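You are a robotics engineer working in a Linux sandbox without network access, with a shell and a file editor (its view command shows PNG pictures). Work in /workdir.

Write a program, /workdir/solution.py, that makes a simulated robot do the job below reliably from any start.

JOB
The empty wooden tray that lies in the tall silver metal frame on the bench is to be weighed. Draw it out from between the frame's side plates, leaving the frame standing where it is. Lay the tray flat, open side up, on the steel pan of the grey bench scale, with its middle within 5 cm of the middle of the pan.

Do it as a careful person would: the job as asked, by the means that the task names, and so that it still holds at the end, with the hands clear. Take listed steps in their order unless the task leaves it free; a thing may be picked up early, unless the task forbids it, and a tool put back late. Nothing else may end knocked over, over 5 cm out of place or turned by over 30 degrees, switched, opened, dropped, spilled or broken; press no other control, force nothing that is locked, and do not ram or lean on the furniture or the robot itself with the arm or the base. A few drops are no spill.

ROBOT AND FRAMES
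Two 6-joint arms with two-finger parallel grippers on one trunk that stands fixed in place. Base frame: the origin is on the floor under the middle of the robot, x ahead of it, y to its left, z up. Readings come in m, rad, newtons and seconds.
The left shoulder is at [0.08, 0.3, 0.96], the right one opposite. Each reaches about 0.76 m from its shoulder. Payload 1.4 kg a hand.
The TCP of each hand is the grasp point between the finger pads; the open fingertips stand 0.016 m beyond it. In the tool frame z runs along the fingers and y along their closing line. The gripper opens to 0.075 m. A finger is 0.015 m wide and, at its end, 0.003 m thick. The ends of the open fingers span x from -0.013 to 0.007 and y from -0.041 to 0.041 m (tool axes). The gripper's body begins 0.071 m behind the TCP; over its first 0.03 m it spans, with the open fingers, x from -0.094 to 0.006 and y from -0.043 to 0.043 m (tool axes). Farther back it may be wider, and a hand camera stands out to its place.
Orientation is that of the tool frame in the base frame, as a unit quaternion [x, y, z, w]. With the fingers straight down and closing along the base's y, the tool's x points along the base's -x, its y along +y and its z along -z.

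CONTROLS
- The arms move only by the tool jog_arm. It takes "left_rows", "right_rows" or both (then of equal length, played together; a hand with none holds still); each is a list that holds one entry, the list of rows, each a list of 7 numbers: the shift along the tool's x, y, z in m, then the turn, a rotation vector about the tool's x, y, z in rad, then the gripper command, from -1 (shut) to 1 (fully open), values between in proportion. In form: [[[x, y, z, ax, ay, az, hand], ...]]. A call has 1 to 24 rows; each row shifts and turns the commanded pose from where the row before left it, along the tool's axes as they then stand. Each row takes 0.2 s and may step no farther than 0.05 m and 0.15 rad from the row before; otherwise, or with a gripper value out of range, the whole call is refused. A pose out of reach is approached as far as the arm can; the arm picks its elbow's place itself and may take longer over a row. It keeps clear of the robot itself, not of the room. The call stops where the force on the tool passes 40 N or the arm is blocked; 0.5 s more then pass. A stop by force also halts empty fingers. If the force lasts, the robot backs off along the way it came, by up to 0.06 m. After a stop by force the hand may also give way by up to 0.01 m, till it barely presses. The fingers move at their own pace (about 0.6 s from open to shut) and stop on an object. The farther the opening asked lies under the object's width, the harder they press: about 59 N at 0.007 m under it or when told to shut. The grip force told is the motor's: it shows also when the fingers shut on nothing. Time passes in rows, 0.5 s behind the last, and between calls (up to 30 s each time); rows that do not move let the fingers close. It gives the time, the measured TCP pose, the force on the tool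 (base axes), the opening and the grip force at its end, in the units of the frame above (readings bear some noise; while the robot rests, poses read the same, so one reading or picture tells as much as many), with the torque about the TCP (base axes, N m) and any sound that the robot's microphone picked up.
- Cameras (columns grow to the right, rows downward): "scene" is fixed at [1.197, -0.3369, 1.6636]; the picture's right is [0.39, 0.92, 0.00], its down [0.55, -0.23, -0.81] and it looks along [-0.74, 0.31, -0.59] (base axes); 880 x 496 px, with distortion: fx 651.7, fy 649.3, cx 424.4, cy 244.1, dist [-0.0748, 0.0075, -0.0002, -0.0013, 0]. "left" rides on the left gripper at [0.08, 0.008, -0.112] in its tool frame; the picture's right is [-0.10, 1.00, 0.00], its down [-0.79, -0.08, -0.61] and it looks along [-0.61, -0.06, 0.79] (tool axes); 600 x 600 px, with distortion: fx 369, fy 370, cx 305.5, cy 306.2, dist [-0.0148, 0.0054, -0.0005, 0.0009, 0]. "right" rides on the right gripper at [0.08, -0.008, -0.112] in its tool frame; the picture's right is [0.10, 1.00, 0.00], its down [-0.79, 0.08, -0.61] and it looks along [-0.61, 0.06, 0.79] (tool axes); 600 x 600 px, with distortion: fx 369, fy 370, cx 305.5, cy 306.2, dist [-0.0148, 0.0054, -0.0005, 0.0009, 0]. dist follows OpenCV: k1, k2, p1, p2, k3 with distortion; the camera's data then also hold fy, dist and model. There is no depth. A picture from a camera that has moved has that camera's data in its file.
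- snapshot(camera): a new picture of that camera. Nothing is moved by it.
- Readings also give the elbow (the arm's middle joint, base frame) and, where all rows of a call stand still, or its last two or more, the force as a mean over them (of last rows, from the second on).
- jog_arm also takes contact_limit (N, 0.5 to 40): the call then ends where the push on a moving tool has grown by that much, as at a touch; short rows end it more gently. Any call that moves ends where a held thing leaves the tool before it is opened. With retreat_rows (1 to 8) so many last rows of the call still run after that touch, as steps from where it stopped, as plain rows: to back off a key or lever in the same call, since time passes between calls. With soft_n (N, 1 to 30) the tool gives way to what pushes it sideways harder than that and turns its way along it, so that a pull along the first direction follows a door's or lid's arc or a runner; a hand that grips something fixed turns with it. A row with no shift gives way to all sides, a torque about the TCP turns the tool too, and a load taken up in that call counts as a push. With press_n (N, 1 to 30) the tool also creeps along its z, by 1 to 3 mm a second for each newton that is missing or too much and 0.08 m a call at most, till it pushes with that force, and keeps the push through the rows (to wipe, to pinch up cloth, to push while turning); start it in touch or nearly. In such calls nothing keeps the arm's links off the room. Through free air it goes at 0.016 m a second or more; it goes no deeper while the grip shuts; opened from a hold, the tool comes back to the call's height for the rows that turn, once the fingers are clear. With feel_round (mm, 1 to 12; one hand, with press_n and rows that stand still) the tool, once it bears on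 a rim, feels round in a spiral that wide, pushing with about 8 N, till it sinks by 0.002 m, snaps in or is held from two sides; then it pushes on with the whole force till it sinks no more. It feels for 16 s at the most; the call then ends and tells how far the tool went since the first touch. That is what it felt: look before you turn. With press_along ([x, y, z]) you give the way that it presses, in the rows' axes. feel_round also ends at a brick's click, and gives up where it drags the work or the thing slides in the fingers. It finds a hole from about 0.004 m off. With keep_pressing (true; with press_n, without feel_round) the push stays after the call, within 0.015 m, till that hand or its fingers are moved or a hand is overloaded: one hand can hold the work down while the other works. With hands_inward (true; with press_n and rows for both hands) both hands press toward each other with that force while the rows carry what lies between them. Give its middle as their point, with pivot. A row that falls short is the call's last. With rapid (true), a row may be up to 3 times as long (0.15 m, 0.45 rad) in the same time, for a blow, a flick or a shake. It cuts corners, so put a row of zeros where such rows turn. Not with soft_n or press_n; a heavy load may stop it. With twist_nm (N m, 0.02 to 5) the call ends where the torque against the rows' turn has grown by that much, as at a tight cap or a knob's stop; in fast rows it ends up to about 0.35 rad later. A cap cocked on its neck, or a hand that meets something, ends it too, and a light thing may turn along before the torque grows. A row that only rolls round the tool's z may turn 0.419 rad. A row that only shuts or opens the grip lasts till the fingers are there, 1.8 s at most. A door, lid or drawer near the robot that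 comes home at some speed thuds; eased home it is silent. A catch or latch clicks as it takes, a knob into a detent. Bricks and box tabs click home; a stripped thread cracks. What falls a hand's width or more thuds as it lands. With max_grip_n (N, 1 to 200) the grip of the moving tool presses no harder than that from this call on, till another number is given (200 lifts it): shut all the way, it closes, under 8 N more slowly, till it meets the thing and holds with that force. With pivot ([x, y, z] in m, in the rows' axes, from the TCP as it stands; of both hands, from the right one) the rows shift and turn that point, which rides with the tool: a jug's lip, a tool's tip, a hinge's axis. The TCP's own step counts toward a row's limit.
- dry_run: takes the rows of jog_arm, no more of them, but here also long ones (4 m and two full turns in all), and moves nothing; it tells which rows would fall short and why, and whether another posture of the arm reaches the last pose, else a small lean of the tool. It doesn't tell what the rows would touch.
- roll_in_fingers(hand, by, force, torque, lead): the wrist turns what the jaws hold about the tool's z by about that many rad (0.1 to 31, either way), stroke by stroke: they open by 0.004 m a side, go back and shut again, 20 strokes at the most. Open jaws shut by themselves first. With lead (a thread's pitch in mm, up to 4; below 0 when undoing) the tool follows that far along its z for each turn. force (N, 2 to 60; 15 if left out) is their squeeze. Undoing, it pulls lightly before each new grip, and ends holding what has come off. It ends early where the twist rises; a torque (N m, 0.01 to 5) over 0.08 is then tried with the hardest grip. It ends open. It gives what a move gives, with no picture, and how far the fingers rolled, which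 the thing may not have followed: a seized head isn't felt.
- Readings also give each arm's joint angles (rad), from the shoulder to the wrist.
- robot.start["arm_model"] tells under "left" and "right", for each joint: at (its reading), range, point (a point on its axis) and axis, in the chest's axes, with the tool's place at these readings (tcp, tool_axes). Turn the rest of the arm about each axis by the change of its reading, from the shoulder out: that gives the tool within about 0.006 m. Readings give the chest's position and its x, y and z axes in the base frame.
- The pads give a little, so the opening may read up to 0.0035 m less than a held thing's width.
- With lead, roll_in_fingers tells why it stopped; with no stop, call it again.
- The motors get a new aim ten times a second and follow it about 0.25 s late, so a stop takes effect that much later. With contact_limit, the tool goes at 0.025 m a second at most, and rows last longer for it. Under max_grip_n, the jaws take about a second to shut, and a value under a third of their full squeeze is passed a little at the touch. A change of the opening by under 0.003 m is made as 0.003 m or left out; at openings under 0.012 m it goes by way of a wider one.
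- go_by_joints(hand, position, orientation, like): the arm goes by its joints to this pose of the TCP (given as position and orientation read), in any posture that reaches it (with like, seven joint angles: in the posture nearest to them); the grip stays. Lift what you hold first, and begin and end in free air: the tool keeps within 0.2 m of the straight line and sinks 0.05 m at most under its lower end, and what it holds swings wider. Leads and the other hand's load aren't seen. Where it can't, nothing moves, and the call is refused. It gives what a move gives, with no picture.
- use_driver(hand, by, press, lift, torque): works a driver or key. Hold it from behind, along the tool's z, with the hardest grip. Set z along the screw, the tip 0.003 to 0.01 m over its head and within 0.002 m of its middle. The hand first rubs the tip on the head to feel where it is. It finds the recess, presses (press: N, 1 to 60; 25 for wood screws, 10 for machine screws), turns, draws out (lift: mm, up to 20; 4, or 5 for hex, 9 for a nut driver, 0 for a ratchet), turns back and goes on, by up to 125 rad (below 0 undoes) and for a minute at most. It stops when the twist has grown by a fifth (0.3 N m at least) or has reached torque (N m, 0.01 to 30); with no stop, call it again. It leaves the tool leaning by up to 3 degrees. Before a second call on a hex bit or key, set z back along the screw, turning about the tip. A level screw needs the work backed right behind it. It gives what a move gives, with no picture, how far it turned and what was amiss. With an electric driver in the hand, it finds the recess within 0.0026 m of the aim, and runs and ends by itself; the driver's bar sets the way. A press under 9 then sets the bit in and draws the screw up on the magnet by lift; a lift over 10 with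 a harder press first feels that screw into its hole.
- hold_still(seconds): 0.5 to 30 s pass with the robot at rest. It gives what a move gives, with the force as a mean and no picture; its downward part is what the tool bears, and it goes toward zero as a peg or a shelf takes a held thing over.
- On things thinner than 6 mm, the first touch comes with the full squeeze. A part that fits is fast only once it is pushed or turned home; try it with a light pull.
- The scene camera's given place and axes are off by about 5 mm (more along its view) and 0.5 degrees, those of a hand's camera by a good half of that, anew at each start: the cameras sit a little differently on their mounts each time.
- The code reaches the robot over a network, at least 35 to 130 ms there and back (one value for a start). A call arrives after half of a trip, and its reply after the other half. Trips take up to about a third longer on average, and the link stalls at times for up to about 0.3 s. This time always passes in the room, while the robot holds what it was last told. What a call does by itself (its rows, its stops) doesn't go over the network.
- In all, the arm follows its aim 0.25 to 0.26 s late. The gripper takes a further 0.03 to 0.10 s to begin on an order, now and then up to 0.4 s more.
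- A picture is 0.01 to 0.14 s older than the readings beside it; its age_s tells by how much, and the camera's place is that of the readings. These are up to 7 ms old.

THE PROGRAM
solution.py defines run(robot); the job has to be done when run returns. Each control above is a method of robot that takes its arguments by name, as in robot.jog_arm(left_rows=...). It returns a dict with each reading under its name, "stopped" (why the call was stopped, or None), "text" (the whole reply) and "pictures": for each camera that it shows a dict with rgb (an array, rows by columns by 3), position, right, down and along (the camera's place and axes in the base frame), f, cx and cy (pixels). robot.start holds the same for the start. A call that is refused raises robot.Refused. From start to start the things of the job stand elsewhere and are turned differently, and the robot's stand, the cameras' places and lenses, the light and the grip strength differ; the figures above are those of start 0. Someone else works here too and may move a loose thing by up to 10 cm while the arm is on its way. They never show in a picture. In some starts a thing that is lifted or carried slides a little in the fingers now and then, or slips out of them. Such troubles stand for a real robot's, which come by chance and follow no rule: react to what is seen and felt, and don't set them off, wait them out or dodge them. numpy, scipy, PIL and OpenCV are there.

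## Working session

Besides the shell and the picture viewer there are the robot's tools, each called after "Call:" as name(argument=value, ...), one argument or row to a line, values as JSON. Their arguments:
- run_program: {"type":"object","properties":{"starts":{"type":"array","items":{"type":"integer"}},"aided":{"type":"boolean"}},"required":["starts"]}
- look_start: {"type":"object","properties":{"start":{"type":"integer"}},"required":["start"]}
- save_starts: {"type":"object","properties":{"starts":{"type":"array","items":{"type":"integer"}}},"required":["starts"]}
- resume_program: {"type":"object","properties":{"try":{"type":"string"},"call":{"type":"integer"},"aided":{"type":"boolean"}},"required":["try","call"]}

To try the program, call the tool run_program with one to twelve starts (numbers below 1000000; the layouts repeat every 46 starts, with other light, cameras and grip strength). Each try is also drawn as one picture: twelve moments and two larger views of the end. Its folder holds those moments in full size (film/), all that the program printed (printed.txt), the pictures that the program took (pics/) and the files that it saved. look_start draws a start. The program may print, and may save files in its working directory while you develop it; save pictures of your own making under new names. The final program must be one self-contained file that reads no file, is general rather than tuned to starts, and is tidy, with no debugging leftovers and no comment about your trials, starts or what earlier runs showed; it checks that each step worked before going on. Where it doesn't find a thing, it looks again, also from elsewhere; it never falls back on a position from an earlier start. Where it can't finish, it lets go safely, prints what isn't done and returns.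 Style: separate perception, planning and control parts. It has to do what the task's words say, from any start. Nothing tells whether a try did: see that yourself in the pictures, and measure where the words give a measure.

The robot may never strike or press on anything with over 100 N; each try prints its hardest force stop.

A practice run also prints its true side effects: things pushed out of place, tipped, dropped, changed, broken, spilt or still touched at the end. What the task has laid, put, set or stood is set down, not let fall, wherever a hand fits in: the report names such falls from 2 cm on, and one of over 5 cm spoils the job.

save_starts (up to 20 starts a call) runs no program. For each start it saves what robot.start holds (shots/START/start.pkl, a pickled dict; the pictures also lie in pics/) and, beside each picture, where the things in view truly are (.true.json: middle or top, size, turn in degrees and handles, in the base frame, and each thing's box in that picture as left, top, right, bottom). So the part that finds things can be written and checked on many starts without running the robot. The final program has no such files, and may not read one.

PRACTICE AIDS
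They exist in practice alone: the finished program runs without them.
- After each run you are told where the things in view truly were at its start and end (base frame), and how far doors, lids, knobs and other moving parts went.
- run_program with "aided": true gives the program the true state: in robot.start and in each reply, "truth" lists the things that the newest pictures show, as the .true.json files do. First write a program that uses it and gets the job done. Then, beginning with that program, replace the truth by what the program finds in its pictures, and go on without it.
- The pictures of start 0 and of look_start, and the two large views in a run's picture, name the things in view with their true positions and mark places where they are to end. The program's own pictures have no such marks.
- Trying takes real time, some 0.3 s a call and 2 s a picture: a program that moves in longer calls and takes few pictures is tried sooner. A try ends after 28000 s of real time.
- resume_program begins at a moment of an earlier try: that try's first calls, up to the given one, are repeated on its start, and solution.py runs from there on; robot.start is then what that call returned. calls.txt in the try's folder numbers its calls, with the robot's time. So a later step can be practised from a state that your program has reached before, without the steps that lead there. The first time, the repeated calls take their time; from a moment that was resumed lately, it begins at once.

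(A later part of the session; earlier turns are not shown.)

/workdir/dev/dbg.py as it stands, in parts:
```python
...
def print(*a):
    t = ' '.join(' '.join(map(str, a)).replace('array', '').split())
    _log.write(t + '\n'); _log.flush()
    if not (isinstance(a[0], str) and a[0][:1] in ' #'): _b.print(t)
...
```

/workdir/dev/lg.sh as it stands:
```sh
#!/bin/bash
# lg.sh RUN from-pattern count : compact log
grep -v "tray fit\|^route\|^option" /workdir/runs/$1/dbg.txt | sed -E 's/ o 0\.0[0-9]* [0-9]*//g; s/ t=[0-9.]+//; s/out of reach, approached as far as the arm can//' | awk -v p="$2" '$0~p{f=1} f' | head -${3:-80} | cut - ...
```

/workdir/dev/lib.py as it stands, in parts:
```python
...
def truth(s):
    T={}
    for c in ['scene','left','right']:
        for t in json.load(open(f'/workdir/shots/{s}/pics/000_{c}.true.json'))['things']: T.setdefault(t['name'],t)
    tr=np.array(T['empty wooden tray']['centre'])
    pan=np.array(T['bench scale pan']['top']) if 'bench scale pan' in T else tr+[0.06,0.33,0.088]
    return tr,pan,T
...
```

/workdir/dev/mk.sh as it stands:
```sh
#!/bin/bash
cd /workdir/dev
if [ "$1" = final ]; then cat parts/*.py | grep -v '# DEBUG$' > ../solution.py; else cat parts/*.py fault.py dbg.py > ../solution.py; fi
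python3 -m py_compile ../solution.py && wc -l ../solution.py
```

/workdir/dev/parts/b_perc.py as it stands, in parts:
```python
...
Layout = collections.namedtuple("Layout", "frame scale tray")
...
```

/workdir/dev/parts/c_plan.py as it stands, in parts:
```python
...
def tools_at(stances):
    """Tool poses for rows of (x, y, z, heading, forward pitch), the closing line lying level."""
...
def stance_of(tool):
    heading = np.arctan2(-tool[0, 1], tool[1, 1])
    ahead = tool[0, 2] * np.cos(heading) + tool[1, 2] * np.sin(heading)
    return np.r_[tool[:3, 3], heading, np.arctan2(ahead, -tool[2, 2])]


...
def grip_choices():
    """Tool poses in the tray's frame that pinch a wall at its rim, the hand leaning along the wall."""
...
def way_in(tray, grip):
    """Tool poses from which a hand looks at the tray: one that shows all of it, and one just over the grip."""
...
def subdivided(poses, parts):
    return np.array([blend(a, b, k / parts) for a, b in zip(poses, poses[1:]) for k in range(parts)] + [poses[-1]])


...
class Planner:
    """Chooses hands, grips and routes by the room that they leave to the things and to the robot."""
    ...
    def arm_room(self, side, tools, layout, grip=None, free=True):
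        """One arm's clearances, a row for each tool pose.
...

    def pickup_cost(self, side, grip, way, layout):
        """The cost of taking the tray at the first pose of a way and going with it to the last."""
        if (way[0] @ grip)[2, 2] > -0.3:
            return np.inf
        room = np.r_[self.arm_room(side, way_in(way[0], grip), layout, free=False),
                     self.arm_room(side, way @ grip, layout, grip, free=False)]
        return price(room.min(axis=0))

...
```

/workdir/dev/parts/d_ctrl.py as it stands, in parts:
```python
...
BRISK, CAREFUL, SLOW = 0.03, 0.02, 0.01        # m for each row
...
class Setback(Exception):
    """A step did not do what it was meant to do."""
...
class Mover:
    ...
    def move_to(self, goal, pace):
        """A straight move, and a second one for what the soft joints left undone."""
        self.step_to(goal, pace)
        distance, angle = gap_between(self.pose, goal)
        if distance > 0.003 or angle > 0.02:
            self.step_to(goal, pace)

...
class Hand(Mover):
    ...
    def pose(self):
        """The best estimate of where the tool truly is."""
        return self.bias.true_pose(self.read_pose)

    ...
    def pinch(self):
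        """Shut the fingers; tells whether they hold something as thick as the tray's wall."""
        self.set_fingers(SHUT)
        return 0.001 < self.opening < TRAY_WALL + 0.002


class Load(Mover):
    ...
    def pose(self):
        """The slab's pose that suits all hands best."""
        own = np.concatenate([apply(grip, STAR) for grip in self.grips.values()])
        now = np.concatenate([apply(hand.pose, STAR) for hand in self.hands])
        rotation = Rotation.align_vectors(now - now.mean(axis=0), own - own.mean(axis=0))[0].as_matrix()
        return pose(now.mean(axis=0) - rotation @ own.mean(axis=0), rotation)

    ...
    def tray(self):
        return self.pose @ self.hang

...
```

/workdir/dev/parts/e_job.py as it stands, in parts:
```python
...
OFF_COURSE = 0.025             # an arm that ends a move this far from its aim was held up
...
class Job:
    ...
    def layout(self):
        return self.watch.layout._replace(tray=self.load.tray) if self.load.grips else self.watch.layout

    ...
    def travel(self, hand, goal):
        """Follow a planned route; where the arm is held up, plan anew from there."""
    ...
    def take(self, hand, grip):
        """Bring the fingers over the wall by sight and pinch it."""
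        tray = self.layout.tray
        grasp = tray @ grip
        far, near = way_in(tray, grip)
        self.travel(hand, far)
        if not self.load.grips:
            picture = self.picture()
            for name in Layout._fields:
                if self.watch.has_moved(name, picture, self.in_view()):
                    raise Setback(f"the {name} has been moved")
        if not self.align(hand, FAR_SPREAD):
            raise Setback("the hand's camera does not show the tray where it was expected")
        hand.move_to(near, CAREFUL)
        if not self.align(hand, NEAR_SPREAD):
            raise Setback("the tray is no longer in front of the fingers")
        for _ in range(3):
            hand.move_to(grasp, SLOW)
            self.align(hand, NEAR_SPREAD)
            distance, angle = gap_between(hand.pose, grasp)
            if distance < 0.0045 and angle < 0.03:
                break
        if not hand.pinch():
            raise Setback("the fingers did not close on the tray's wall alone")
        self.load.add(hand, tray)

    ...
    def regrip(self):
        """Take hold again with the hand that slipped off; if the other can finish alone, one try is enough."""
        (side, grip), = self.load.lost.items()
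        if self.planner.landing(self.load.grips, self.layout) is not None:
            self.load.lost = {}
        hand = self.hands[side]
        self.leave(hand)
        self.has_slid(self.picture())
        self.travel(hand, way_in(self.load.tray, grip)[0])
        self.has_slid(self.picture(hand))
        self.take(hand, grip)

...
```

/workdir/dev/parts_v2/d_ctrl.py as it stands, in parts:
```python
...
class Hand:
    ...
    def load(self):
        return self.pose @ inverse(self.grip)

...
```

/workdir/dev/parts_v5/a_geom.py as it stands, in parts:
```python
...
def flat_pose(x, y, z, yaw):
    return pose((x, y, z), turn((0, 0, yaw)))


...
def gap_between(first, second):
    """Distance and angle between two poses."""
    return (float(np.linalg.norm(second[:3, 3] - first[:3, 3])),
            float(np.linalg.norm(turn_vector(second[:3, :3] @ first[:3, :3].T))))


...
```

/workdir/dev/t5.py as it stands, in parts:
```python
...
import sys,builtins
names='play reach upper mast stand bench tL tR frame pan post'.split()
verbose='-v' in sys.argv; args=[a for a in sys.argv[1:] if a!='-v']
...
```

```bash
cd /workdir/dev; ls ../runs | tail -7; ./lg.sh 039_start93 "^#4[4-9]" 75 190 | sed -E 's/ F \[[^]]*\]//g'
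```

```text
038_start69
039_start104
039_start114
039_start116
039_start23
039_start93
039_start99
#44 l3 [ 0.368 -0.185 0.901 -1.569 0.852] C[-6 3 -4 1 1 0] r3 [ 0.39 -0.313 0.912 -0.022 0.913] C[ 1 2 5 1 -1 0]
#45 snap scene tray [0.487, -0.239, 0.898] -89.0 0
frame moved by [-0. 0. -0.]
#46 l4 [ 0.33 -0.184 0.902 -1.572 0.841] C[-4 2 -3 1 0 0] r4 [ 0.352 -0.311 0.912 -0.024 0.907] C[ 4 3 6 1 -2 0]
#47 snap scene tray [0.449, -0.238, 0.898] -89.0 0
frame moved by [-0.2 0.1 -0.1]
#48 l4 [ 0.297 -0.182 0.899 -1.561 0.833] C[-1 0 2 0 -1 0] r4 [ 0.32 -0.311 0.908 -0.016 0.905] C[ 7 2 11 1 -3 0]
#49 snap scene tray [0.416, -0.236, 0.894] -89.0 0
frame moved by [-0.2 0.1 -0. ]
#50 l1 [ 0.297 -0.183 0.901 -1.56 0.836] C[ 1 0 5 0 -1 1] r1 [ 0.32 -0.311 0.912 -0.009 0.916] C[ 9 1 14 1 -3 0]
#51 l1 [ 0.297 -0.183 0.901 -1.558 0.834] C[ 4 -1 7 0 -1 1] r1 [ 0.32 -0.311 0.912 -0.006 0.916] C[12 1 17 0 -4 0]
#52 l4 [ 0.293 -0.172 0.908 -1.546 0.77 ] C[0 0 0 0 0 0] r4 [ 0.329 -0.311 0.953 -0.001 0.972] C[0 0 0 0 0 0] stopped in row 4 (right hand): the held thing left the too
Setback: the right hand slipped off the tray.
#53 r4 [ 0.329 -0.311 0.953 0.001 0.972] C[0 0 0 0 0 0]
#54 snap scene tray [0.412, -0.224, 0.9] -88.0 4
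sight 0.92 131 [ 0.41 -0.227 0.901] [-2.3 -1.5 1.5] [-2.2 1.5 4.1]
#55 r5 [ 0.387 -0.338 1.061 -0.046 0.534] C[ 1 -3 0 -1 0 0]
#56 r3 [ 0.332 -0.292 1.08 0.2 0.404] C[-1 5 3 0 -1 1]
#57 r2 [ 0.352 -0.3 1.099 0.148 0.403] C[ 1 0 1 0 0 -1]
#58 r6 [ 0.256 -0.307 1.002 0.001 0.849] C[ -7 0 -11 1 -3 -1] ["right hand : row 6 (row 6: the arm would meet the robot's body; short by 0.012 m and 0.052 rad)"]
#59 snap right tray [0.412, -0.223, 0.899] -88.0 4
sight 0.77 175 [ 0.407 -0.23 0.892] [-1.6 0.1 0.8] [-5. -1.7 -4.7]
#60 snap right tray [0.412, -0.223, 0.899] -88.0 4
sight 0.77 204 [ 0.407 -0.23 0.893] [-1.6 0.1 0.8] [-5. -1.6 -4.7]
#61 r4 [ 0.256 -0.306 1.002 0.001 0.849] C[ 44 4 -68 0 -5 0] ["right hand : row 1 (row 1: the arm would meet the robot's body; short by 0.019 m and 0.017 rad)"]
#62 r4 [ 0.256 -0.306 1.002 0.001 0.849] C[ 97 8 -124 0 -8 0] ["right hand : row 1 (row 1: the arm would meet the robot's body; short by 0.02 m and 0.017 rad)"]
#63 snap right tray [0.411, -0.223, 0.899] -88.0 4
sight 0.77 204 [ 0.412 -0.228 0.897] [ 0. -0. 0.] [ 0. -0. 0.1]
#64 r12 [ 0.256 -0.307 1.002 0.001 0.849] C[ 169 15 -211 -1 -10 1] ["right hand : row 1 (row 1: the arm would meet the robot's body; short by 0.01 m and 0.0 rad)"]
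#65 r12 [ 0.256 -0.307 1.002 -0.001 0.849] C[ 244 21 -295 -2 -13 2] ["right hand : row 1 (row 1: the arm would meet the robot's body; short by 0.01 m and 0.0 rad)"]
#66 snap right tray [0.411, -0.223, 0.899] -88.0 4
sight 0.76 201 [ 0.412 -0.228 0.897] [-0. -0. 0.] [-0. 0. 0.]
#67 r12 [ 0.256 -0.307 1.002 -0.001 0.849] C[ 323 28 -375 -2 -16 2] ["right hand : row 1 (row 1: the arm would meet the robot's body; short by 0.008 m and 0.0 rad)"]
#68 r12 [ 0.256 -0.307 1.002 -0.001 0.847] C[ 406 35 -452 -3 -18 3] ["right hand : row 1 (row 1: the arm would meet the robot's body; short by 0.01 m and 0.0 rad)"]
#69 snap right tray [0.411, -0.223, 0.899] -88.0 4
sight 0.78 206 [ 0.412 -0.228 0.897] [-0. -0. 0.] [-0.1 0. 0.1]
#70 r12 [ 0.256 -0.307 1.002 -0.001 0.847] C[ 492 43 -524 -3 -21 4] ["right hand : row 1 (row 1: the arm would meet the robot's body; short by 0.009 m and 0.0 rad)"]
#71 r12 [ 0.256 -0.307 1.002 -0.001 0.847] C[ 581 51 -593 -4 -24 5] ["right hand : row 1 (row 1: the arm would meet the robot's body; short by 0.009 m and 0.0 rad)"]
#72 snap right tray [0.411, -0.223, 0.899] -88.0 4
sight 0.78 209 [ 0.412 -0.228 0.897] [ 0.1 0. -0. ] [ 0. 0. -0.]
#73 r4 [ 0.256 -0.307 1.002 0.002 0.85 ] C[ 580 50 -592 -4 -24 4]
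Setback: the fingers did not close on the tray's wall alone.
#74 r4 [ 0.256 -0.306 1.001 0.004 0.85 ] C[ 581 50 -592 -4 -24 4]
#75 r2 [ 0.266 -0.308 1.017 -0.024 0.688] C[ 573 52 -586 -5 -24 4]
#76 r3 [ 0.27 -0.359 1.065 -0.226 0.806] C[ 555 55 -584 -4 -24 5]
#77 r5 [ 0.252 -0.465 1.054 -0.638 0.534] C[ 566 53 -582 -4 -24 4]
#78 r3 [ 0.246 -0.522 1.071 -0.871 0.432] C[ 564 53 -582 -4 -24 4]
#79 l3 [ 0.288 -0.166 0.919 -1.541 0.788] C[ 5 -4 18 -3 -2 0]
#80 l2 [ 0.288 -0.166 0.934 -1.536 0.827] C[ 8 -8 20 -4 -3 0]
landing [0.681 0.085 0.998] 0.36 0.021
#81 l6 [ 0.24 -0.09 0.995 -1.572 0.86 ] C[ 6 -5 14 -3 -3 -1]
load [ 0.359 -0.151 0.991] [-0.6 0.6 -0.1] aim [ 0.36 -0.153 0.991]
#82 snap scene tray [0.357, -0.146, 0.993] -89.0 2
sight 0.79 194 [ 0.355 -0.15 0.996] [-1.2 -1.1 1.2] [-3.7 1.5 4.5]
scale moved by [-2.4 0.3 -3.4]
#83 l5 [ 0.257 -0.016 1.036 -1.467 0.85 ] C[ 6 -4 14 -3 -3 -1]
load [ 0.38 -0.064 1.03 ] [-0.4 1. 6. ] aim [ 0.381 -0.064 1.034]
#84 snap scene tray [0.379, -0.057, 1.034] -83.0 1
sight 0.84 198 [ 0.37 -0.064 1.028] [ 0.3 -0.3 1.1] [-10.2 0.1 -2.3]
scale moved by [-2.6 0.5 -3.6]
#85 l6 [ 0.341 0.034 1.051 -1.456 0.859] C[ 9 -5 11 -2 -3 -1]
load [ 0.464 -0.013 1.048] [-0.9 0.4 6.6] aim [ 0.467 -0.014 1.042]
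#86 snap scene tray [0.465, -0.003, 1.049] -83.0 1
sight 0.78 211 [ 0.466 -0.006 1.055] [ 0.2 -1.4 1.3] [2.2 6.5 7.8]
scale moved by [-2.7 0.7 -3.8]
#87 l21 [ 0.533 0.091 1.054 -1.22 0.846] C[11 -2 9 -1 -4 -1]
load [0.661 0.074 1.05 ] [-0.9 0.5 20.1] aim [0.661 0.083 1.038]
#88 snap scene tray [0.661, 0.085, 1.046] -69.0 4
sight 0.74 162 [0.652 0.082 1.036] [5.4 2.9 0.9] [ -9.1 7.6 -14.1]
slid [0. 0. 0.009] [ 6.1 0.8 -0. ]
scale moved by [-2.5 0. -1.2]
#89 l4 [ 0.553 0.094 1.034 -1.215 0.82 ] C[21 -1 19 -1 -6 -1] ["left hand : row 4 (row 4: the arm can't take that pose from this posture; short by 0.009 m and 0.0 rad)"]
#90 snap scene tray [0.689, 0.087, 1.058] -69.0 4
#91 l2 [ 0.557 0.094 1.035 -1.221 0.838] C[17 -1 12 0 -4 -1]
#92 l2 [ 0.557 0.094 1.024 -1.224 0.835] C[18 -1 15 -1 -4 -1]
```

```bash
cd /workdir/dev; grep -n -B14 -A22 "slipped" ../runs/039_start99/dbg.txt | grep -v "tray fit\|-route\|-option" | sed -E 's/ F \[[^]]*\]//g; s/ t=[0-9.]+//; s/^[0-9]+[-:]//' | cut -c1-190
```

```text
sight 0.89 112 [ 0.494 -0.129 0.898] [ 0.3 0.3 -0.2] [-0.3 -1.7 0.4]
#42 l4 [ 0.495 -0.07 0.916 0.005 0.896] C[ 1 4 -9 1 0 0] o 0.0035 57
#43 l3 [ 0.47 -0.073 0.916 0. 0.905] C[-3 6 -8 1 1 1] o 0.0035 57 r3 [ 0.374 -0.198 0.925 0.022 0.993] C[-1 2 3 0 -1 0] o 0.0035 57
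#44 snap scene tray [0.474, -0.135, 0.898] -90.0 1
frame moved by [ 0.1 -0.2 -0. ]
#45 l4 [ 0.431 -0.074 0.916 0.005 0.9 ] C[-3 9 -5 1 1 1] o 0.0035 57 r4 [ 0.336 -0.197 0.924 0.026 0.985] C[ 1 2 5 1 -1 1] o 0.0035 57
#46 snap scene tray [0.436, -0.135, 0.898] -90.0 1
frame moved by [ 0.9 -0.6 0.4]
#47 l4 [ 0.394 -0.073 0.913 0.018 0.885] C[ 1 10 2 2 0 1] o 0.0035 57 r4 [ 0.301 -0.196 0.923 0.045 0.97 ] C[ 3 2 9 1 -2 0] o 0.0035 57
#48 snap scene tray [0.4, -0.134, 0.895] -89.0 1
frame moved by [ 0.1 -0.7 0.1]
#49 l1 [ 0.395 -0.072 0.914 0.019 0.887] C[ 3 9 7 2 -1 1] o 0.0035 57 r1 [ 0.302 -0.196 0.924 0.045 0.975] C[ 6 3 13 1 -3 0] o 0.0035 56
#50 l1 [ 0.396 -0.071 0.916 0.018 0.893] C[ 4 8 10 1 -2 1] o 0.0035 57 r1 [ 0.303 -0.196 0.926 0.044 0.979] C[ 7 3 15 1 -3 0] o 0.0035 57
#51 l4 [ 0.39 -0.057 0.93 0.014 0.871] C[0 0 0 0 0 0] o 0.0035 57 r4 [ 0.308 -0.192 0.964 0.049 1.027] C[0 0 0 0 0 0] o 0.0 44 stopped in row 4 (right hand): the held thing left the tool; th
Setback: the right hand slipped off the tray.
#52 r4 [ 0.308 -0.192 0.964 0.046 1.027] C[0 0 0 0 0 0] o 0.0339 0
#53 snap scene tray [0.396, -0.116, 0.9] -89.0 5
sight 0.91 118 [ 0.389 -0.113 0.902] [ 1.5 -0.8 0.2] [-1.3 -0.3 -4.1]
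#54 r1 [ 0.29 -0.204 0.968 0.003 0.999] C[ 1 1 4 0 -1 0] o 0.0339 0
#55 r1 [ 0.278 -0.198 0.989 -0.062 1.057] C[0 2 5 0 0 0] o 0.0339 0
#56 r2 [ 0.249 -0.189 1.004 -0.071 1.007] C[0 1 5 0 0 0] o 0.0339 0
#57 r2 [ 0.226 -0.191 1.015 0.039 0.971] C[-1 0 2 0 0 1] o 0.0339 0
#58 snap right tray [0.396, -0.117, 0.9] -89.0 5
sight 0.89 214 [ 0.383 -0.097 0.889] [3. 1.3 0.6] [ -7.2 15.7 -16.6]
slid [0. 0. 0.007] [ 3. 1.3 -0. ]
#59 snap right tray [0.396, -0.117, 0.9] -89.0 5
sight 0.89 230 [ 0.384 -0.097 0.89 ] [ 0.1 -0.1 -0. ] [1. 0.5 0.6]
#60 r5 [ 0.278 -0.174 0.953 0.065 0.945] C[ 0 -1 -4 0 0 0] o 0.0339 0
#61 r1 [ 0.281 -0.175 0.947 0.058 0.941] C[-1 -1 -3 0 0 0] o 0.0339 0
#62 snap right tray [0.396, -0.117, 0.9] -89.0 5
sight 0.84 183 [ 0.385 -0.105 0.898] [-1.3 -1.4 0.2] [ 2.4 -7.8 9. ]
#63 r3 [ 0.291 -0.176 0.919 0.055 0.966] C[ 0 -3 -3 0 0 0] o 0.0339 0
#64 snap right tray [0.396, -0.117, 0.9] -89.0 5
sight 0.49 100 [ 0.384 -0.098 0.89 ] [-0.4 -0.1 0.2] [ 0.8 -0.9 0.8]
#65 r4 [ 0.291 -0.179 0.918 0.049 0.964] C[ 1 0 -2 0 0 0] o 0.0035 57
#66 l6 [ 0.388 -0.053 0.964 0.013 0.88 ] C[ 1 0 13 -1 -1 0] o 0.0035 57 r6 [ 0.29 -0.177 0.963 0.049 0.972] C[ 1 -1 6 -1 -1 0] o 0.0035 57
```

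```bash
cd /workdir/dev; grep "^plan" ../runs/039_start93/dbg.txt; export OMP_NUM_THREADS=1; python3 - <<'E'
import sys; sys.path.insert(0,'/workdir/dev')
from vis import *
names='play reach upper mast stand bench tL tR frame pan post'.split()
tr,pan,_=L.truth(93); P=Planner(L.load(93)); tray=flat_pose(.412,-.228,.897,.02)
lay=Layout(pose([*tr[:2],.88]),pose(pan),tray)
for p in (.855,.908,.96):
    g=[g for g in grip_choices() if abs(stance_of(g)[3])<.01 and g[1,3]<0 and g[0,3]<-.09 and abs(stance_of(g)[4]-p)<.01][0]
    W=subdivided(way_in(tray,g),4); W=np.r_[W,[tray@g]]
    for w,r in zip(W,P.arm_room('right',W,lay,free=False)): print(stance_of(w).round(3),{n:round(v*1e3) for n,v in zip(names,r) if v<.02})
W=tools_at([[.256,-.307,1.002,0,.849],[.262,-.307,.994,0,.86]])
for w,r in zip(W,P.arm_room('right',W,lay,free=False)): print(stance_of(w).round(3),{n:round(v*1e3) for n,v in zip(names,r) if v<.03})
E
```

```text
plan [('right', ([-0.1 , -0.07 , 0.01 , -0. , 0.908])), ('left', ([-0.122, 0.05 , 0.01 , -1.571, 0.855]))]
[ 0.24  -0.302  0.987  0.02   0.855] {'upper': -24, 'tR': -22}
[ 0.255 -0.302  0.976  0.02   0.855] {'upper': -25, 'tR': -19}
[ 0.27  -0.301  0.965  0.02   0.855] {'upper': -21, 'tR': -11}
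[ 0.285 -0.301  0.954  0.02   0.855] {'upper': -11, 'tR': 1}
[ 0.3   -0.301  0.943  0.02   0.855] {'upper': 3, 'tR': 15}
[ 0.312 -0.301  0.907  0.02   0.855] {}
[ 0.241 -0.302  0.987  0.02   0.908] {'upper': -30, 'tR': -28}
[ 0.256 -0.302  0.976  0.02   0.908] {'upper': -31, 'tR': -23}
[ 0.272 -0.301  0.965  0.02   0.908] {'upper': -23, 'tR': -12}
[ 0.287 -0.301  0.954  0.02   0.908] {'upper': -11, 'tR': 1}
[ 0.302 -0.301  0.943  0.02   0.908] {'upper': 5, 'tR': 16}
[ 0.314 -0.3    0.907  0.02   0.908] {}
[ 0.242 -0.302  0.986  0.02   0.933] {'upper': -34, 'tR': -30}
[ 0.258 -0.302  0.975  0.02   0.94 ] {'upper': -33, 'tR': -24}
[ 0.273 -0.301  0.964  0.02   0.946] {'upper': -24, 'tR': -12}
[ 0.289 -0.301  0.953  0.02   0.953] {'upper': -9, 'tR': 3}
[ 0.304 -0.301  0.942  0.02   0.96 ] {'upper': 8, 'tR': 18}
[ 0.316 -0.3    0.906  0.02   0.96 ] {}
[ 0.256 -0.307  1.002 -0.     0.849] {'upper': -3, 'tR': 0}
[ 0.262 -0.307  0.994 -0.     0.86 ] {'upper': -8, 'tR': -3}
```

```bash
cd /workdir/dev; python3 - <<'E'
def sub(f,a,b):
    s=open('parts/'+f).read(); assert s.count(a)==1,(f,a,s.count(a)); open('parts/'+f,'w').write(s.replace(a,b))
sub('c_plan.py','''    def pickup_cost(self, side, grip, way, layout):''','''    def viewpoint(self, side, grip, layout):
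        """The farthest pose on a hand's way in to the tray for which its arm has room."""
        poses = subdivided(way_in(layout.tray, grip), 5)
        room = self.arm_room(side, poses, layout, free=False).min(axis=1)
        return poses[np.argmax(np.minimum(room, -0.003))]

    def pickup_cost(self, side, grip, way, layout):''')
sub('e_job.py','''        grasp = tray @ grip
        far, near = way_in(tray, grip)
        self.travel(hand, far)
''','''        grasp, near = tray @ grip, way_in(tray, grip)[1]
        self.travel(hand, self.planner.viewpoint(hand.side, grip, self.layout))
''')
sub('e_job.py','''        hand.move_to(near, CAREFUL)
        if not''','''        hand.move_to(near, CAREFUL)
        if gap_between(hand.pose, near)[0] > OFF_COURSE:
            raise Setback(f"the {hand.side} hand does not get over the tray's wall")
        if not''')
sub('e_job.py','''                break
        if not hand.pinch():''','''                break
        if distance > 0.012:
            raise Setback(f"the {hand.side} hand does not get down on the tray's wall")
        if not hand.pinch():''')
sub('e_job.py','''        self.travel(hand, way_in(self.load.tray, grip)[0])''','''        self.travel(hand, self.planner.viewpoint(side, grip, self.layout))''')
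E
./mk.sh; cd ../runs; python3 - <<'E'
# how far the last align before a pinch was from the grasp, over past runs
import glob,re,numpy as np
v=[]
for f in sorted(glob.glob('02[6-9]*/dbg.txt')+glob.glob('03*/dbg.txt')):
    t=open(f).read().split('\n'); prev={}
    for i,l in enumerate(t):
        m=re.match(r'#\d+ t=\S+ ([lr])4 .* o ([\d.]+) (\d+)',l)
        if m and float(m[2])<.01 and t[i-1].startswith('sight') and ' r4 ' not in l[20:]:
            n=[float(x) for x in re.findall(r'-?\d+\.?\d*',t[i-1])]; v.append((np.linalg.norm(n[-3:]),n[0],f))
v.sort(reverse=True); print(len(v)); [print(round(a,1),b,c) for a,b,c in v[:8]]
E
```

```text
1725 ../solution.py
114
6.4 0.77 029_start57/dbg.txt
4.8 0.9 030_start60/dbg.txt
4.7 0.87 030_start66/dbg.txt
3.9 0.71 027_start30/dbg.txt
3.2 0.82 029_start56/dbg.txt
3.1 0.75 033_start69/dbg.txt
2.9 0.84 026_start59/dbg.txt
2.9 0.68 030_start63/dbg.txt
```

Call:
run_program(
  starts=[93],
  aided=true,
)

```text
start 93: the program ran to its end; ended at 268 s after 122 calls; force stops 0; side effects: none; picture: runs/040_start93/film.png
truly, at the start (base frame, m): empty wooden tray middle [0.63, -0.241, 0.897], turned -90.0 degrees; bench scale pan top [0.69, 0.089, 0.985], turned -90.0 degrees; right bench drawer middle [0.499, -0.45, 0.752], slid to 0.0 (shut 0.0, open 0.36); left bench drawer middle [0.499, 0.45, 0.752], slid to 0.0 (shut 0.0, open 0.36); bench scale tare button middle [0.496, 0.029, 0.944], slid to -0.0 (shut 0.0, open 0.002); metal frame middle [0.63, -0.241, 1.045], turned -90.0 degrees; bench scale middle [0.67, 0.089, 1.06], turned -90.0 degrees
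truly, at the end (base frame, m): empty wooden tray middle [0.697, 0.085, 0.998], turned -91.0 degrees; bench scale pan top [0.69, 0.089, 0.985], turned -90.0 degrees; right bench drawer middle [0.499, -0.45, 0.752], slid to 0.0 (shut 0.0, open 0.36)
truly, parts that move: right bench drawer slides from 0 (shut) to 360 (open) mm: 0 at the start, 0 to 0 on the way, 0 at the end; left bench drawer slides from 0 (shut) to 360 (open) mm: 0 at the start, 0 to 0 on the way, 0 at the end; bench scale tare button slides from 0 (shut) to 2 (open) mm: -0 at the start, -0 to -0 on the way, -0 at the end
Done: the tray lies on the pan.
```

```bash
cd /workdir/dev; ./lg.sh 040_start93 "^#48" 110 160 | sed -E 's/ F \[[^]]*\]//g; s/ C\[[^]]*\]//g' | grep -v "moved by"
```

```text
#48 l4 [ 0.297 -0.184 0.9 -1.569 0.832] r4 [ 0.318 -0.313 0.907 -0.011 0.914]
#49 snap scene tray [0.416, -0.239, 0.895] -89.0 1
#50 l1 [ 0.296 -0.184 0.9 -1.568 0.838] r1 [ 0.318 -0.312 0.908 -0.006 0.913]
#51 l1 [ 0.299 -0.184 0.904 -1.554 0.844] r1 [ 0.32 -0.312 0.912 0.005 0.92 ]
#52 l4 [ 0.298 -0.185 0.935 -1.556 0.85 ] r4 [ 0.32 -0.313 0.945 0.003 0.923]
landing [0.667 0.08 0.998] 0.34 0.012
#53 l5 [ 0.244 -0.247 0.944 -1.225 0.832] r5 [ 0.3 -0.362 0.953 0.341 0.949]
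load [ 0.37 -0.267 0.943] [ 0.4 -1.5 17.7] aim [ 0.365 -0.269 0.936]
#54 l6 [ 0.234 -0.208 1.005 -0.823 0.819] r6 [ 0.326 -0.288 1.018 0.733 0.92 ]
load [ 0.352 -0.174 1.002] [-2. -0.2 41.7] aim [ 0.354 -0.167 1.002]
#55 snap scene tray [0.348, -0.169, 1.0] -46.0 2
sight 0.84 185 [ 0.346 -0.17 1.003] [1.2 1.8 1.7] [-6. 3.4 1.1]
#56 l14 [ 0.31 0.03 1.09 -1.138 0.784] r14 [ 0.38 -0.072 1.108 0.424 0.96 ]
load [0.436 0.03 1.092] [-3.2 -1.8 26.1] aim [0.443 0.023 1.085]
#57 snap scene tray [0.436, 0.031, 1.084] -64.0 3
sight 0.78 184 [0.439 0.029 1.095] [ 3.5 3.9 -0.7] [ 2.6 -1.4 2.5]
#58 l23 [ 0.51 0.095 1.038 -1.233 0.695] r23 [ 0.58 -0.016 1.067 0.314 0.976] ['left hand : row 
load [0.639 0.085 1.045] [-6.7 -2.4 23. ] aim [0.647 0.078 1.038]
#59 snap scene tray [0.645, 0.084, 1.047] -70.0 6
sight 0.52 110 [0.641 0.082 1.048] [ 1. 1.7 -2.1] [ 2. -2.9 2.9]
#60 l4 [ 0.519 0.091 1.046 -1.241 0.742] r4 [ 0.58 -0.018 1.049 0.304 0.933] ['left hand : row 1
#61 snap scene tray [0.645, 0.081, 1.024] -71.0 6
#62 l2 [ 0.524 0.09 1.051 -1.245 0.77 ] r2 [ 0.58 -0.017 1.039 0.307 0.923]
#63 l2 [ 0.519 0.094 1.031 -1.236 0.728] r2 [ 0.582 -0.014 1.034 0.314 0.937]
#64 l2 [ 0.522 0.095 1.024 -1.239 0.727] r2 [ 0.586 -0.014 1.029 0.312 0.951]
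#65 l2 [ 0.524 0.095 1.018 -1.243 0.731] r2 [ 0.588 -0.013 1.025 0.31 0.964]
#66 l2 [ 0.524 0.095 1.017 -1.244 0.737] r2 [ 0.588 -0.013 1.025 0.313 0.974]
#67 l2 [ 0.524 0.094 1.016 -1.244 0.748] r2 [ 0.588 -0.013 1.024 0.316 0.986]
borne [ 0. 2.5 14.9 20.9 25.8 26.6 27.7]
#68 l3 [ 0.526 0.097 1.015 -1.231 0.755] r3 [ 0.59 -0.012 1.025 0.329 0.987]
#69 snap scene tray [0.655, 0.089, 1.004] -70.0 4
#70 l4 [ 0.526 0.096 1.013 -1.228 0.754] r4 [ 0.591 -0.012 1.025 0.325 0.987]
#71 l5 [ 0.52 0.102 1.062 -1.238 0.737]
#72 l1 [ 0.527 0.101 1.063 -1.227 0.761]
#73 r5 [ 0.59 -0.014 1.072 0.325 1.002]
#74 r1 [ 0.588 -0.014 1.071 0.325 0.993]
#75 l3 [ 0.503 0.123 1.088 -1.086 1.072]
#76 l5 [ 0.434 0.208 1.06 -0.544 1.106]
#77 l5 [ 0.368 0.288 1.048 -0.101 0.868]
#78 l9 [0.245 0.522 1.072 0.877 0.444]
#79 r5 [ 0.486 -0.113 1.088 -0.023 0.974]
#80 r5 [ 0.412 -0.223 1.085 -0.239 0.882]
#81 r5 [ 0.341 -0.354 1.105 -0.378 0.847]
#82 r7 [ 0.244 -0.521 1.07 -0.873 0.438]
#83 snap scene tray [0.655, 0.09, 0.998] -70.0 0
tray from pan [-0.035 0.001 0.013]
plan [('left', ([-0.097, 0.07 , 0.009, -0. , 0.96 ]))]
#84 l5 [0.3 0.415 1.077 0.752 0.558]
#85 l5 [0.353 0.31 1.076 0.616 0.684]
#86 l5 [0.412 0.201 1.087 0.495 0.814]
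#87 l5 [0.466 0.092 1.089 0.371 0.937]
#88 snap scene tray [0.655, 0.09, 0.998] -70.0 0
#89 snap left tray [0.655, 0.09, 0.998] -70.0 0
sight 0.86 224 [0.651 0.088 0.974] [ 0. 3.4 -1.6] [ 0.8 -0.9 -24.2]
#90 l5 [0.532 0.12 1.039 0.341 0.919]
#91 l1 [0.531 0.12 1.031 0.335 0.904]
#92 snap left tray [0.655, 0.09, 0.998] -70.0 0
sight 0.91 241 [0.651 0.088 0.998] [-0.1 -0.1 0.1] [ 0.5 -0.8 -0. ]
#93 l4 [0.543 0.121 0.999 0.339 0.918]
#94 l1 [0.544 0.122 0.998 0.341 0.916]
#95 snap left tray [0.655, 0.09, 0.998] -70.0 0
sight 0.9 128 [0.651 0.088 0.998] [ 0.1 0.2 -0.1] [ 0.5 -0.5 -0.1]
#96 l4 [0.544 0.124 0.997 0.345 0.917]
#97 l4 [0.539 0.126 1.014 0.338 0.871]
#98 l2 [0.539 0.125 1.015 0.332 0.874]
landing [0.678 0.087 0.998] -0.01 0.009
#99 l2 [0.542 0.129 1.031 0.239 0.874]
load [0.644 0.082 1.028] [ 0.3 2.4 14.9] aim [0.647 0.082 1.031]
#100 l1 [0.545 0.134 1.035 0.218 0.891]
load [0.646 0.084 1.034] [ 0. 1.3 13.6] aim [0.646 0.083 1.037]
#101 l2 [0.552 0.15 1.034 0.065 0.898]
load [0.646 0.084 1.035] [-0.4 0.8 4.8] aim [0.647 0.084 1.036]
#102 l3 [ 0.566 0.161 1.042 -0.019 0.916]
load [0.653 0.087 1.044] [-0.2 -0.2 0. ] aim [0.658 0.085 1.038]
#103 snap scene tray [0.658, 0.087, 1.042] -90.0 0
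sight 0.72 181 [0.652 0.083 1.055] [ 0.6 -7.9 -0. ] [-1.3 -3.7 11.4]
slid [0. 0. 0.018] [ 0.6 -7.9 0. ]
#104 l4 [ 0.592 0.164 1.023 -0.022 0.911]
#105 snap scene tray [0.685, 0.088, 1.023] -90.0 1
#106 l2 [ 0.596 0.163 1.025 -0.027 0.932]
#107 l2 [ 0.596 0.163 1.018 -0.027 0.929]
#108 l2 [ 0.597 0.163 1.011 -0.027 0.929]
#109 l2 [ 0.598 0.163 1.004 -0.027 0.929]
#110 l2 [ 0.598 0.163 0.998 -0.027 0.932]
#111 l3 [ 0.602 0.162 0.998 -0.026 0.955]
#112 l2 [ 0.608 0.16 0.998 -0.028 0.989]
borne [ 0. -2.3 4.4 11.2 19.1 24.4 24.8 24.5]
#113 l4 [ 0.607 0.16 1.004 -0.03 0.97 ]
#114 snap scene tray [0.698, 0.085, 1.002] -90.0 1
#115 l4 [ 0.607 0.161 1.003 -0.035 0.968] ["left hand : row 1 (row 1: the arm can't take that pose from this posture; short by 0.0
#116 l5 [ 0.611 0.16 1.067 -0.036 0.977]
#117 l3 [ 0.604 0.161 1.038 -0.031 0.943]
#118 l4 [0.53 0.216 1.103 0.038 0.898]
#119 l5 [0.439 0.312 1.091 0.448 0.986]
#120 l6 [0.32 0.437 1.076 0.638 0.666]
#121 l4 [0.249 0.521 1.071 0.872 0.437]
#122 snap scene tray [0.697, 0.085, 0.998] -91.0 0
tray from pan [ 0.007 -0.007 0.013]
Done: the tray lies on the pan.
```

```bash
cd /workdir/dev; cat > fault.py <<'E'
FAULT = {}
FAULTS={(0.63,-0.241):{'slip':{'when':lambda l: l.pose[2,3]>0.92 and len(l.grips)==2,'side':'right'}},
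        (0.479,-0.13):{'slip':{'when':lambda l: l.pose[2,3]>0.92 and len(l.grips)==2,'side':'left'}}}
E
./mk.sh
```

```text
1727 ../solution.py
```

Call:
run_program(
  starts=[93,103],
  aided=true,
)

```text
start 93: the program ran to its end; ended at 199 s after 98 calls; force stops 0; side effects: none; picture: runs/041_start93/film.png
truly, at the start (base frame, m): empty wooden tray middle [0.63, -0.241, 0.897], turned -90.0 degrees; bench scale pan top [0.69, 0.089, 0.985], turned -90.0 degrees; right bench drawer middle [0.499, -0.45, 0.752], slid to 0.0 (shut 0.0, open 0.36); left bench drawer middle [0.499, 0.45, 0.752], slid to 0.0 (shut 0.0, open 0.36); bench scale tare button middle [0.496, 0.029, 0.944], slid to -0.0 (shut 0.0, open 0.002); metal frame middle [0.63, -0.241, 1.045], turned -90.0 degrees; bench scale middle [0.67, 0.089, 1.06], turned -90.0 degrees
truly, at the end (base frame, m): empty wooden tray middle [0.678, 0.081, 0.998], turned -72.0 degrees; bench scale pan top [0.69, 0.089, 0.985], turned -90.0 degrees; right bench drawer middle [0.499, -0.45, 0.752], slid to 0.0 (shut 0.0, open 0.36)
truly, parts that move: right bench drawer slides from 0 (shut) to 360 (open) mm: 0 at the start, 0 to 0 on the way, 0 at the end; left bench drawer slides from 0 (shut) to 360 (open) mm: 0 at the start, 0 to 0 on the way, 0 at the end; bench scale tare button slides from 0 (shut) to 2 (open) mm: -0 at the start, -0 to -0 on the way, -0 at the end
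INJECT right None
Setback: the right hand slipped off the tray.
Done: the tray lies on the pan.

start 103: the program ran to its end; ended at 217 s after 106 calls; force stops 0; side effects: none; picture: runs/041_start103/film.png
truly, at the start (base frame, m): empty wooden tray middle [0.479, -0.13, 0.897], turned -90.0 degrees; bench scale pan top [0.539, 0.2, 0.985], turned -90.0 degrees; bench scale tare button middle [0.345, 0.14, 0.944], slid to -0.0 (shut 0.0, open 0.002); bench scale middle [0.519, 0.2, 1.06], turned -90.0 degrees; brass cartridge middle [0.541, -0.41, 0.893], turned 3.0 degrees; brass cartridge middle [0.563, -0.41, 0.893], turned 3.0 degrees; brass cartridge middle [0.541, -0.61, 0.893], turned 3.0 degrees; brass cartridge middle [0.563, -0.61, 0.893], turned 3.0 degrees; brass cartridge middle [0.584, -0.41, 0.893], turned 3.0 degrees; right bench drawer middle [0.449, -0.3, 0.752], slid to 0.0 (shut 0.0, open 0.36); brass cartridge middle [0.606, -0.41, 0.893], turned 3.0 degrees; brass cartridge middle [0.584, -0.61, 0.893], turned 3.0 degrees; brass cartridge middle [0.627, -0.41, 0.893], turned 3.0 degrees; metal frame middle [0.479, -0.13, 1.045], turned -90.0 degrees; left bench drawer middle [0.449, 0.6, 0.752], slid to 0.0 (shut 0.0, open 0.36); part-filled wooden tray middle [0.649, -0.41, 0.893], turned -90.0 degrees
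truly, at the end (base frame, m): empty wooden tray middle [0.53, 0.205, 0.998], turned -80.0 degrees; bench scale pan top [0.539, 0.2, 0.985], turned -90.0 degrees; brass cartridge middle [0.541, -0.61, 0.893], turned 3.0 degrees; brass cartridge middle [0.541, -0.41, 0.893], turned 3.0 degrees; brass cartridge middle [0.563, -0.61, 0.893], turned 3.0 degrees; brass cartridge middle [0.563, -0.41, 0.893], turned 3.0 degrees; brass cartridge middle [0.584, -0.61, 0.893], turned 3.0 degrees; brass cartridge middle [0.584, -0.41, 0.893], turned 3.0 degrees; brass cartridge middle [0.606, -0.61, 0.893], turned 3.0 degrees; bench scale tare button middle [0.345, 0.14, 0.944], slid to -0.0 (shut 0.0, open 0.002); brass cartridge middle [0.606, -0.41, 0.893], turned 3.0 degrees; brass cartridge middle [0.627, -0.61, 0.893], turned 3.0 degrees; brass cartridge middle [0.627, -0.41, 0.893], turned 3.0 degrees; right bench drawer middle [0.449, -0.3, 0.752], slid to 0.0 (shut 0.0, open 0.36)
truly, parts that move: bench scale tare button slides from 0 (shut) to 2 (open) mm: -0 at the start, -0 to -0 on the way, -0 at the end; right bench drawer slides from 0 (shut) to 360 (open) mm: 0 at the start, 0 to 0 on the way, 0 at the end; left bench drawer slides from 0 (shut) to 360 (open) mm: 0 at the start, 0 to 0 on the way, 0 at the end
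INJECT left None
Setback: the left hand slipped off the tray.
Done: the tray lies on the pan.
```

```bash
cd /workdir/dev; for r in 041_start93 041_start103; do ./lg.sh $r "^INJECT" 32 160 | sed -E 's/ F \[[^]]*\]//g; s/ C\[[^]]*\]//g' | grep -v "moved by"; echo; done
```

```text
INJECT right None
#53 r4 [ 0.325 -0.313 0.953 -0.002 0.959]
#54 r3 [ 0.33 -0.313 0.985 0. 0.99 ]
#55 r4 [ 0.33 -0.313 0.986 0. 0.994]
Setback: the right hand slipped off the tray.
#56 r4 [ 0.33 -0.312 0.986 0.002 0.992]
#57 snap scene tray [0.414, -0.231, 0.924] -88.0 2
sight 0.82 135 [ 0.413 -0.236 0.925] [-3. -0.6 0.6] [-0. -0.1 0.8]
#58 r1 [ 0.323 -0.31 0.985 0.005 0.974]
#59 r1 [ 0.313 -0.31 0.984 -0.002 0.956]
#60 r1 [ 0.305 -0.308 0.982 -0.008 0.936]
#61 r1 [ 0.297 -0.308 0.983 -0.004 0.928]
#62 snap right tray [0.414, -0.231, 0.924] -88.0 2
sight 0.91 204 [ 0.412 -0.237 0.921] [-0.1 0.3 0.5] [-1. -1.6 -3. ]
#63 snap right tray [0.414, -0.231, 0.924] -88.0 2
sight 0.92 229 [ 0.412 -0.237 0.921] [-0.1 0.3 0.5] [-1.3 -1.7 -2.8]
#64 r1 [ 0.309 -0.31 0.974 0.003 0.918]
#65 r1 [ 0.307 -0.309 0.97 0.002 0.908]
#66 snap right tray [0.414, -0.231, 0.924] -88.0 2
sight 0.92 220 [ 0.412 -0.234 0.924] [-0.1 0.1 0.3] [-0.5 1.4 -0.1]
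#67 r4 [ 0.321 -0.309 0.936 0.004 0.913]
#68 snap right tray [0.414, -0.231, 0.924] -88.0 2
sight 0.9 188 [ 0.413 -0.234 0.924] [-0.3 -0. 0.1] [0. 1.3 0.7]
#69 r4 [ 0.321 -0.307 0.936 0.011 0.915]
landing [0.667 0.08 0.998] 0.34 0.013
#70 l4 [ 0.249 -0.226 0.942 -1.335 0.842] r4 [ 0.296 -0.345 0.949 0.233 0.907]
load [ 0.373 -0.257 0.936] [ 1. 0.8 12.5] aim [ 0.373 -0.258 0.94 ]
#71 l8 [ 0.244 -0.207 1.017 -0.761 0.852] r8 [ 0.341 -0.278 1.031 0.812 0.908]
load [ 0.355 -0.163 1.014] [-1.7 -0.4 46.5] aim [ 0.357 -0.162 1.015]
#72 snap scene tray [0.353, -0.158, 1.015] -42.0 1
sight 0.88 199 [ 0.35 -0.16 1.016] [2. 1.1 0.7] [-5.6 2.4 1.8]

INJECT left None
#49 l4 [ 0.15 -0.068 0.93 -1.507 0.802]
#50 l3 [ 0.15 -0.067 0.955 -1.506 0.807]
#51 l4 [ 0.15 -0.068 0.958 -1.507 0.808]
Setback: the left hand slipped off the tray.
#52 l4 [ 0.15 -0.068 0.958 -1.507 0.808]
#53 snap scene tray [0.263, -0.121, 0.928] -87.0 1
sight 0.65 27 [ 0.27 -0.129 0.929] [ 0.7 -0.3 0.7] [0.5 1.4 0.5]
#54 l1 [ 0.151 -0.056 0.977 -1.514 0.834]
#55 l1 [ 0.154 -0.043 0.995 -1.506 0.881]
#56 l2 [ 0.148 -0.006 1.003 -1.489 0.841]
#57 l1 [ 0.144 0.002 1.001 -1.495 0.816]
#58 snap left tray [0.263, -0.121, 0.928] -87.0 1
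sight 0.95 152 [ 0.271 -0.128 0.927] [ 1.5 -0.2 1.4] [ 1.7 2. -1.9]
#59 snap left tray [0.263, -0.121, 0.928] -87.0 1
sight 0.95 159 [ 0.271 -0.128 0.927] [ 1.5 -0.2 1.5] [ 1.8 2. -1.9]
#60 l4 [ 0.145 -0.062 0.965 -1.479 0.803]
#61 l1 [ 0.146 -0.069 0.967 -1.474 0.802]
#62 snap left tray [0.263, -0.121, 0.929] -87.0 1
sight 0.78 100 [ 0.27 -0.13 0.928] [-0.4 -0.2 -0.1] [ 0.7 -0.1 -0.8]
#63 l4 [ 0.148 -0.082 0.933 -1.472 0.82 ]
#64 l1 [ 0.147 -0.082 0.93 -1.472 0.825]
#65 snap left tray [0.263, -0.121, 0.928] -87.0 1
sight 0.71 69 [ 0.269 -0.131 0.93 ] [-0. 0. -0.3] [-0.7 -0.6 1.2]
#66 l4 [ 0.146 -0.082 0.93 -1.472 0.825]
landing [0.536 0.198 0.998] 0.18 0.017
#67 l8 [ 0.084 0.013 1.017 -1.312 0.776] r8 [ 0.129 -0.112 1.022 0.191 0.801]
load [ 0.214 -0.017 1.019] [-3.1 -0.9 10.4] aim [ 0.211 -0.015 1.019]
#68 snap scene tray [0.196, -0.005, 1.012] -77.0 4
sight 0.79 118 [ 0.216 -0.012 1.027] [ 3.8 -1.2 0.8] [2.5 4.9 7.2]
#69 l7 [ 0.146 0.047 1.059 -0.871 0.736] r7 [ 0.224 -0.045 1.056 0.642 0.792]
```

```bash
cd /workdir/dev; python3 - <<'E'
import lib as L, numpy as np
out=[]
for s in range(34):
    for k in (s,s+46,s+92):
        try: tr,pan,T=L.truth(k)
        except Exception: continue
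        d=[t['centre'][0] for n,t in T.items() if 'drawer' in n]
        if d: out.append((round(tr[0]-d[0],3),s)); break
print(sorted(out)); print([t for n,t in L.truth(2)[2].items() if 'drawer' in n][:1])
E
```

```text
[(np.float64(-0.041), 25), (np.float64(-0.039), 10), (np.float64(-0.038), 33), (np.float64(-0.032), 4), (np.float64(-0.031), 2), (np.float64(-0.018), 3), (np.float64(-0.012), 20), (np.float64(-0.005), 19), (np.float64(-0.004), 17), (np.float64(-0.002), 21), (np.float64(-0.001), 6), (np.float64(0.003), 29), (np.float64(0.004), 14), (np.float64(0.006), 15), (np.float64(0.009), 32), (np.float64(0.014), 26), (np.float64(0.018), 30), (np.float64(0.019), 13), (np.float64(0.022), 22), (np.float64(0.03), 11), (np.float64(0.038), 12), (np.float64(0.056), 8), (np.float64(0.095), 31), (np.float64(0.097), 18), (np.float64(0.131), 1), (np.float64(0.131), 5), (np.float64(0.131), 16), (np.float64(0.131), 23), (np.float64(0.131), 27), (np.float64(0.165), 7), (np.float64(0.166), 24), (np.float64(0.175), 28), (np.float64(0.176), 9)]
[{'name': 'right bench drawer', 'centre': [0.549, -0.2, 0.752], 'handles': [[0.387, -0.2, 0.782]], 'moves': 'slides', 'axis': [-1.0, 0.0, 0.0], 'now': 0.0, 'shut_open': [0.0, 0.36]}]
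```

```bash
cd /workdir/dev; echo 'FAULT = {}' > fault.py; ./mk.sh
```

```text
1725 ../solution.py
```

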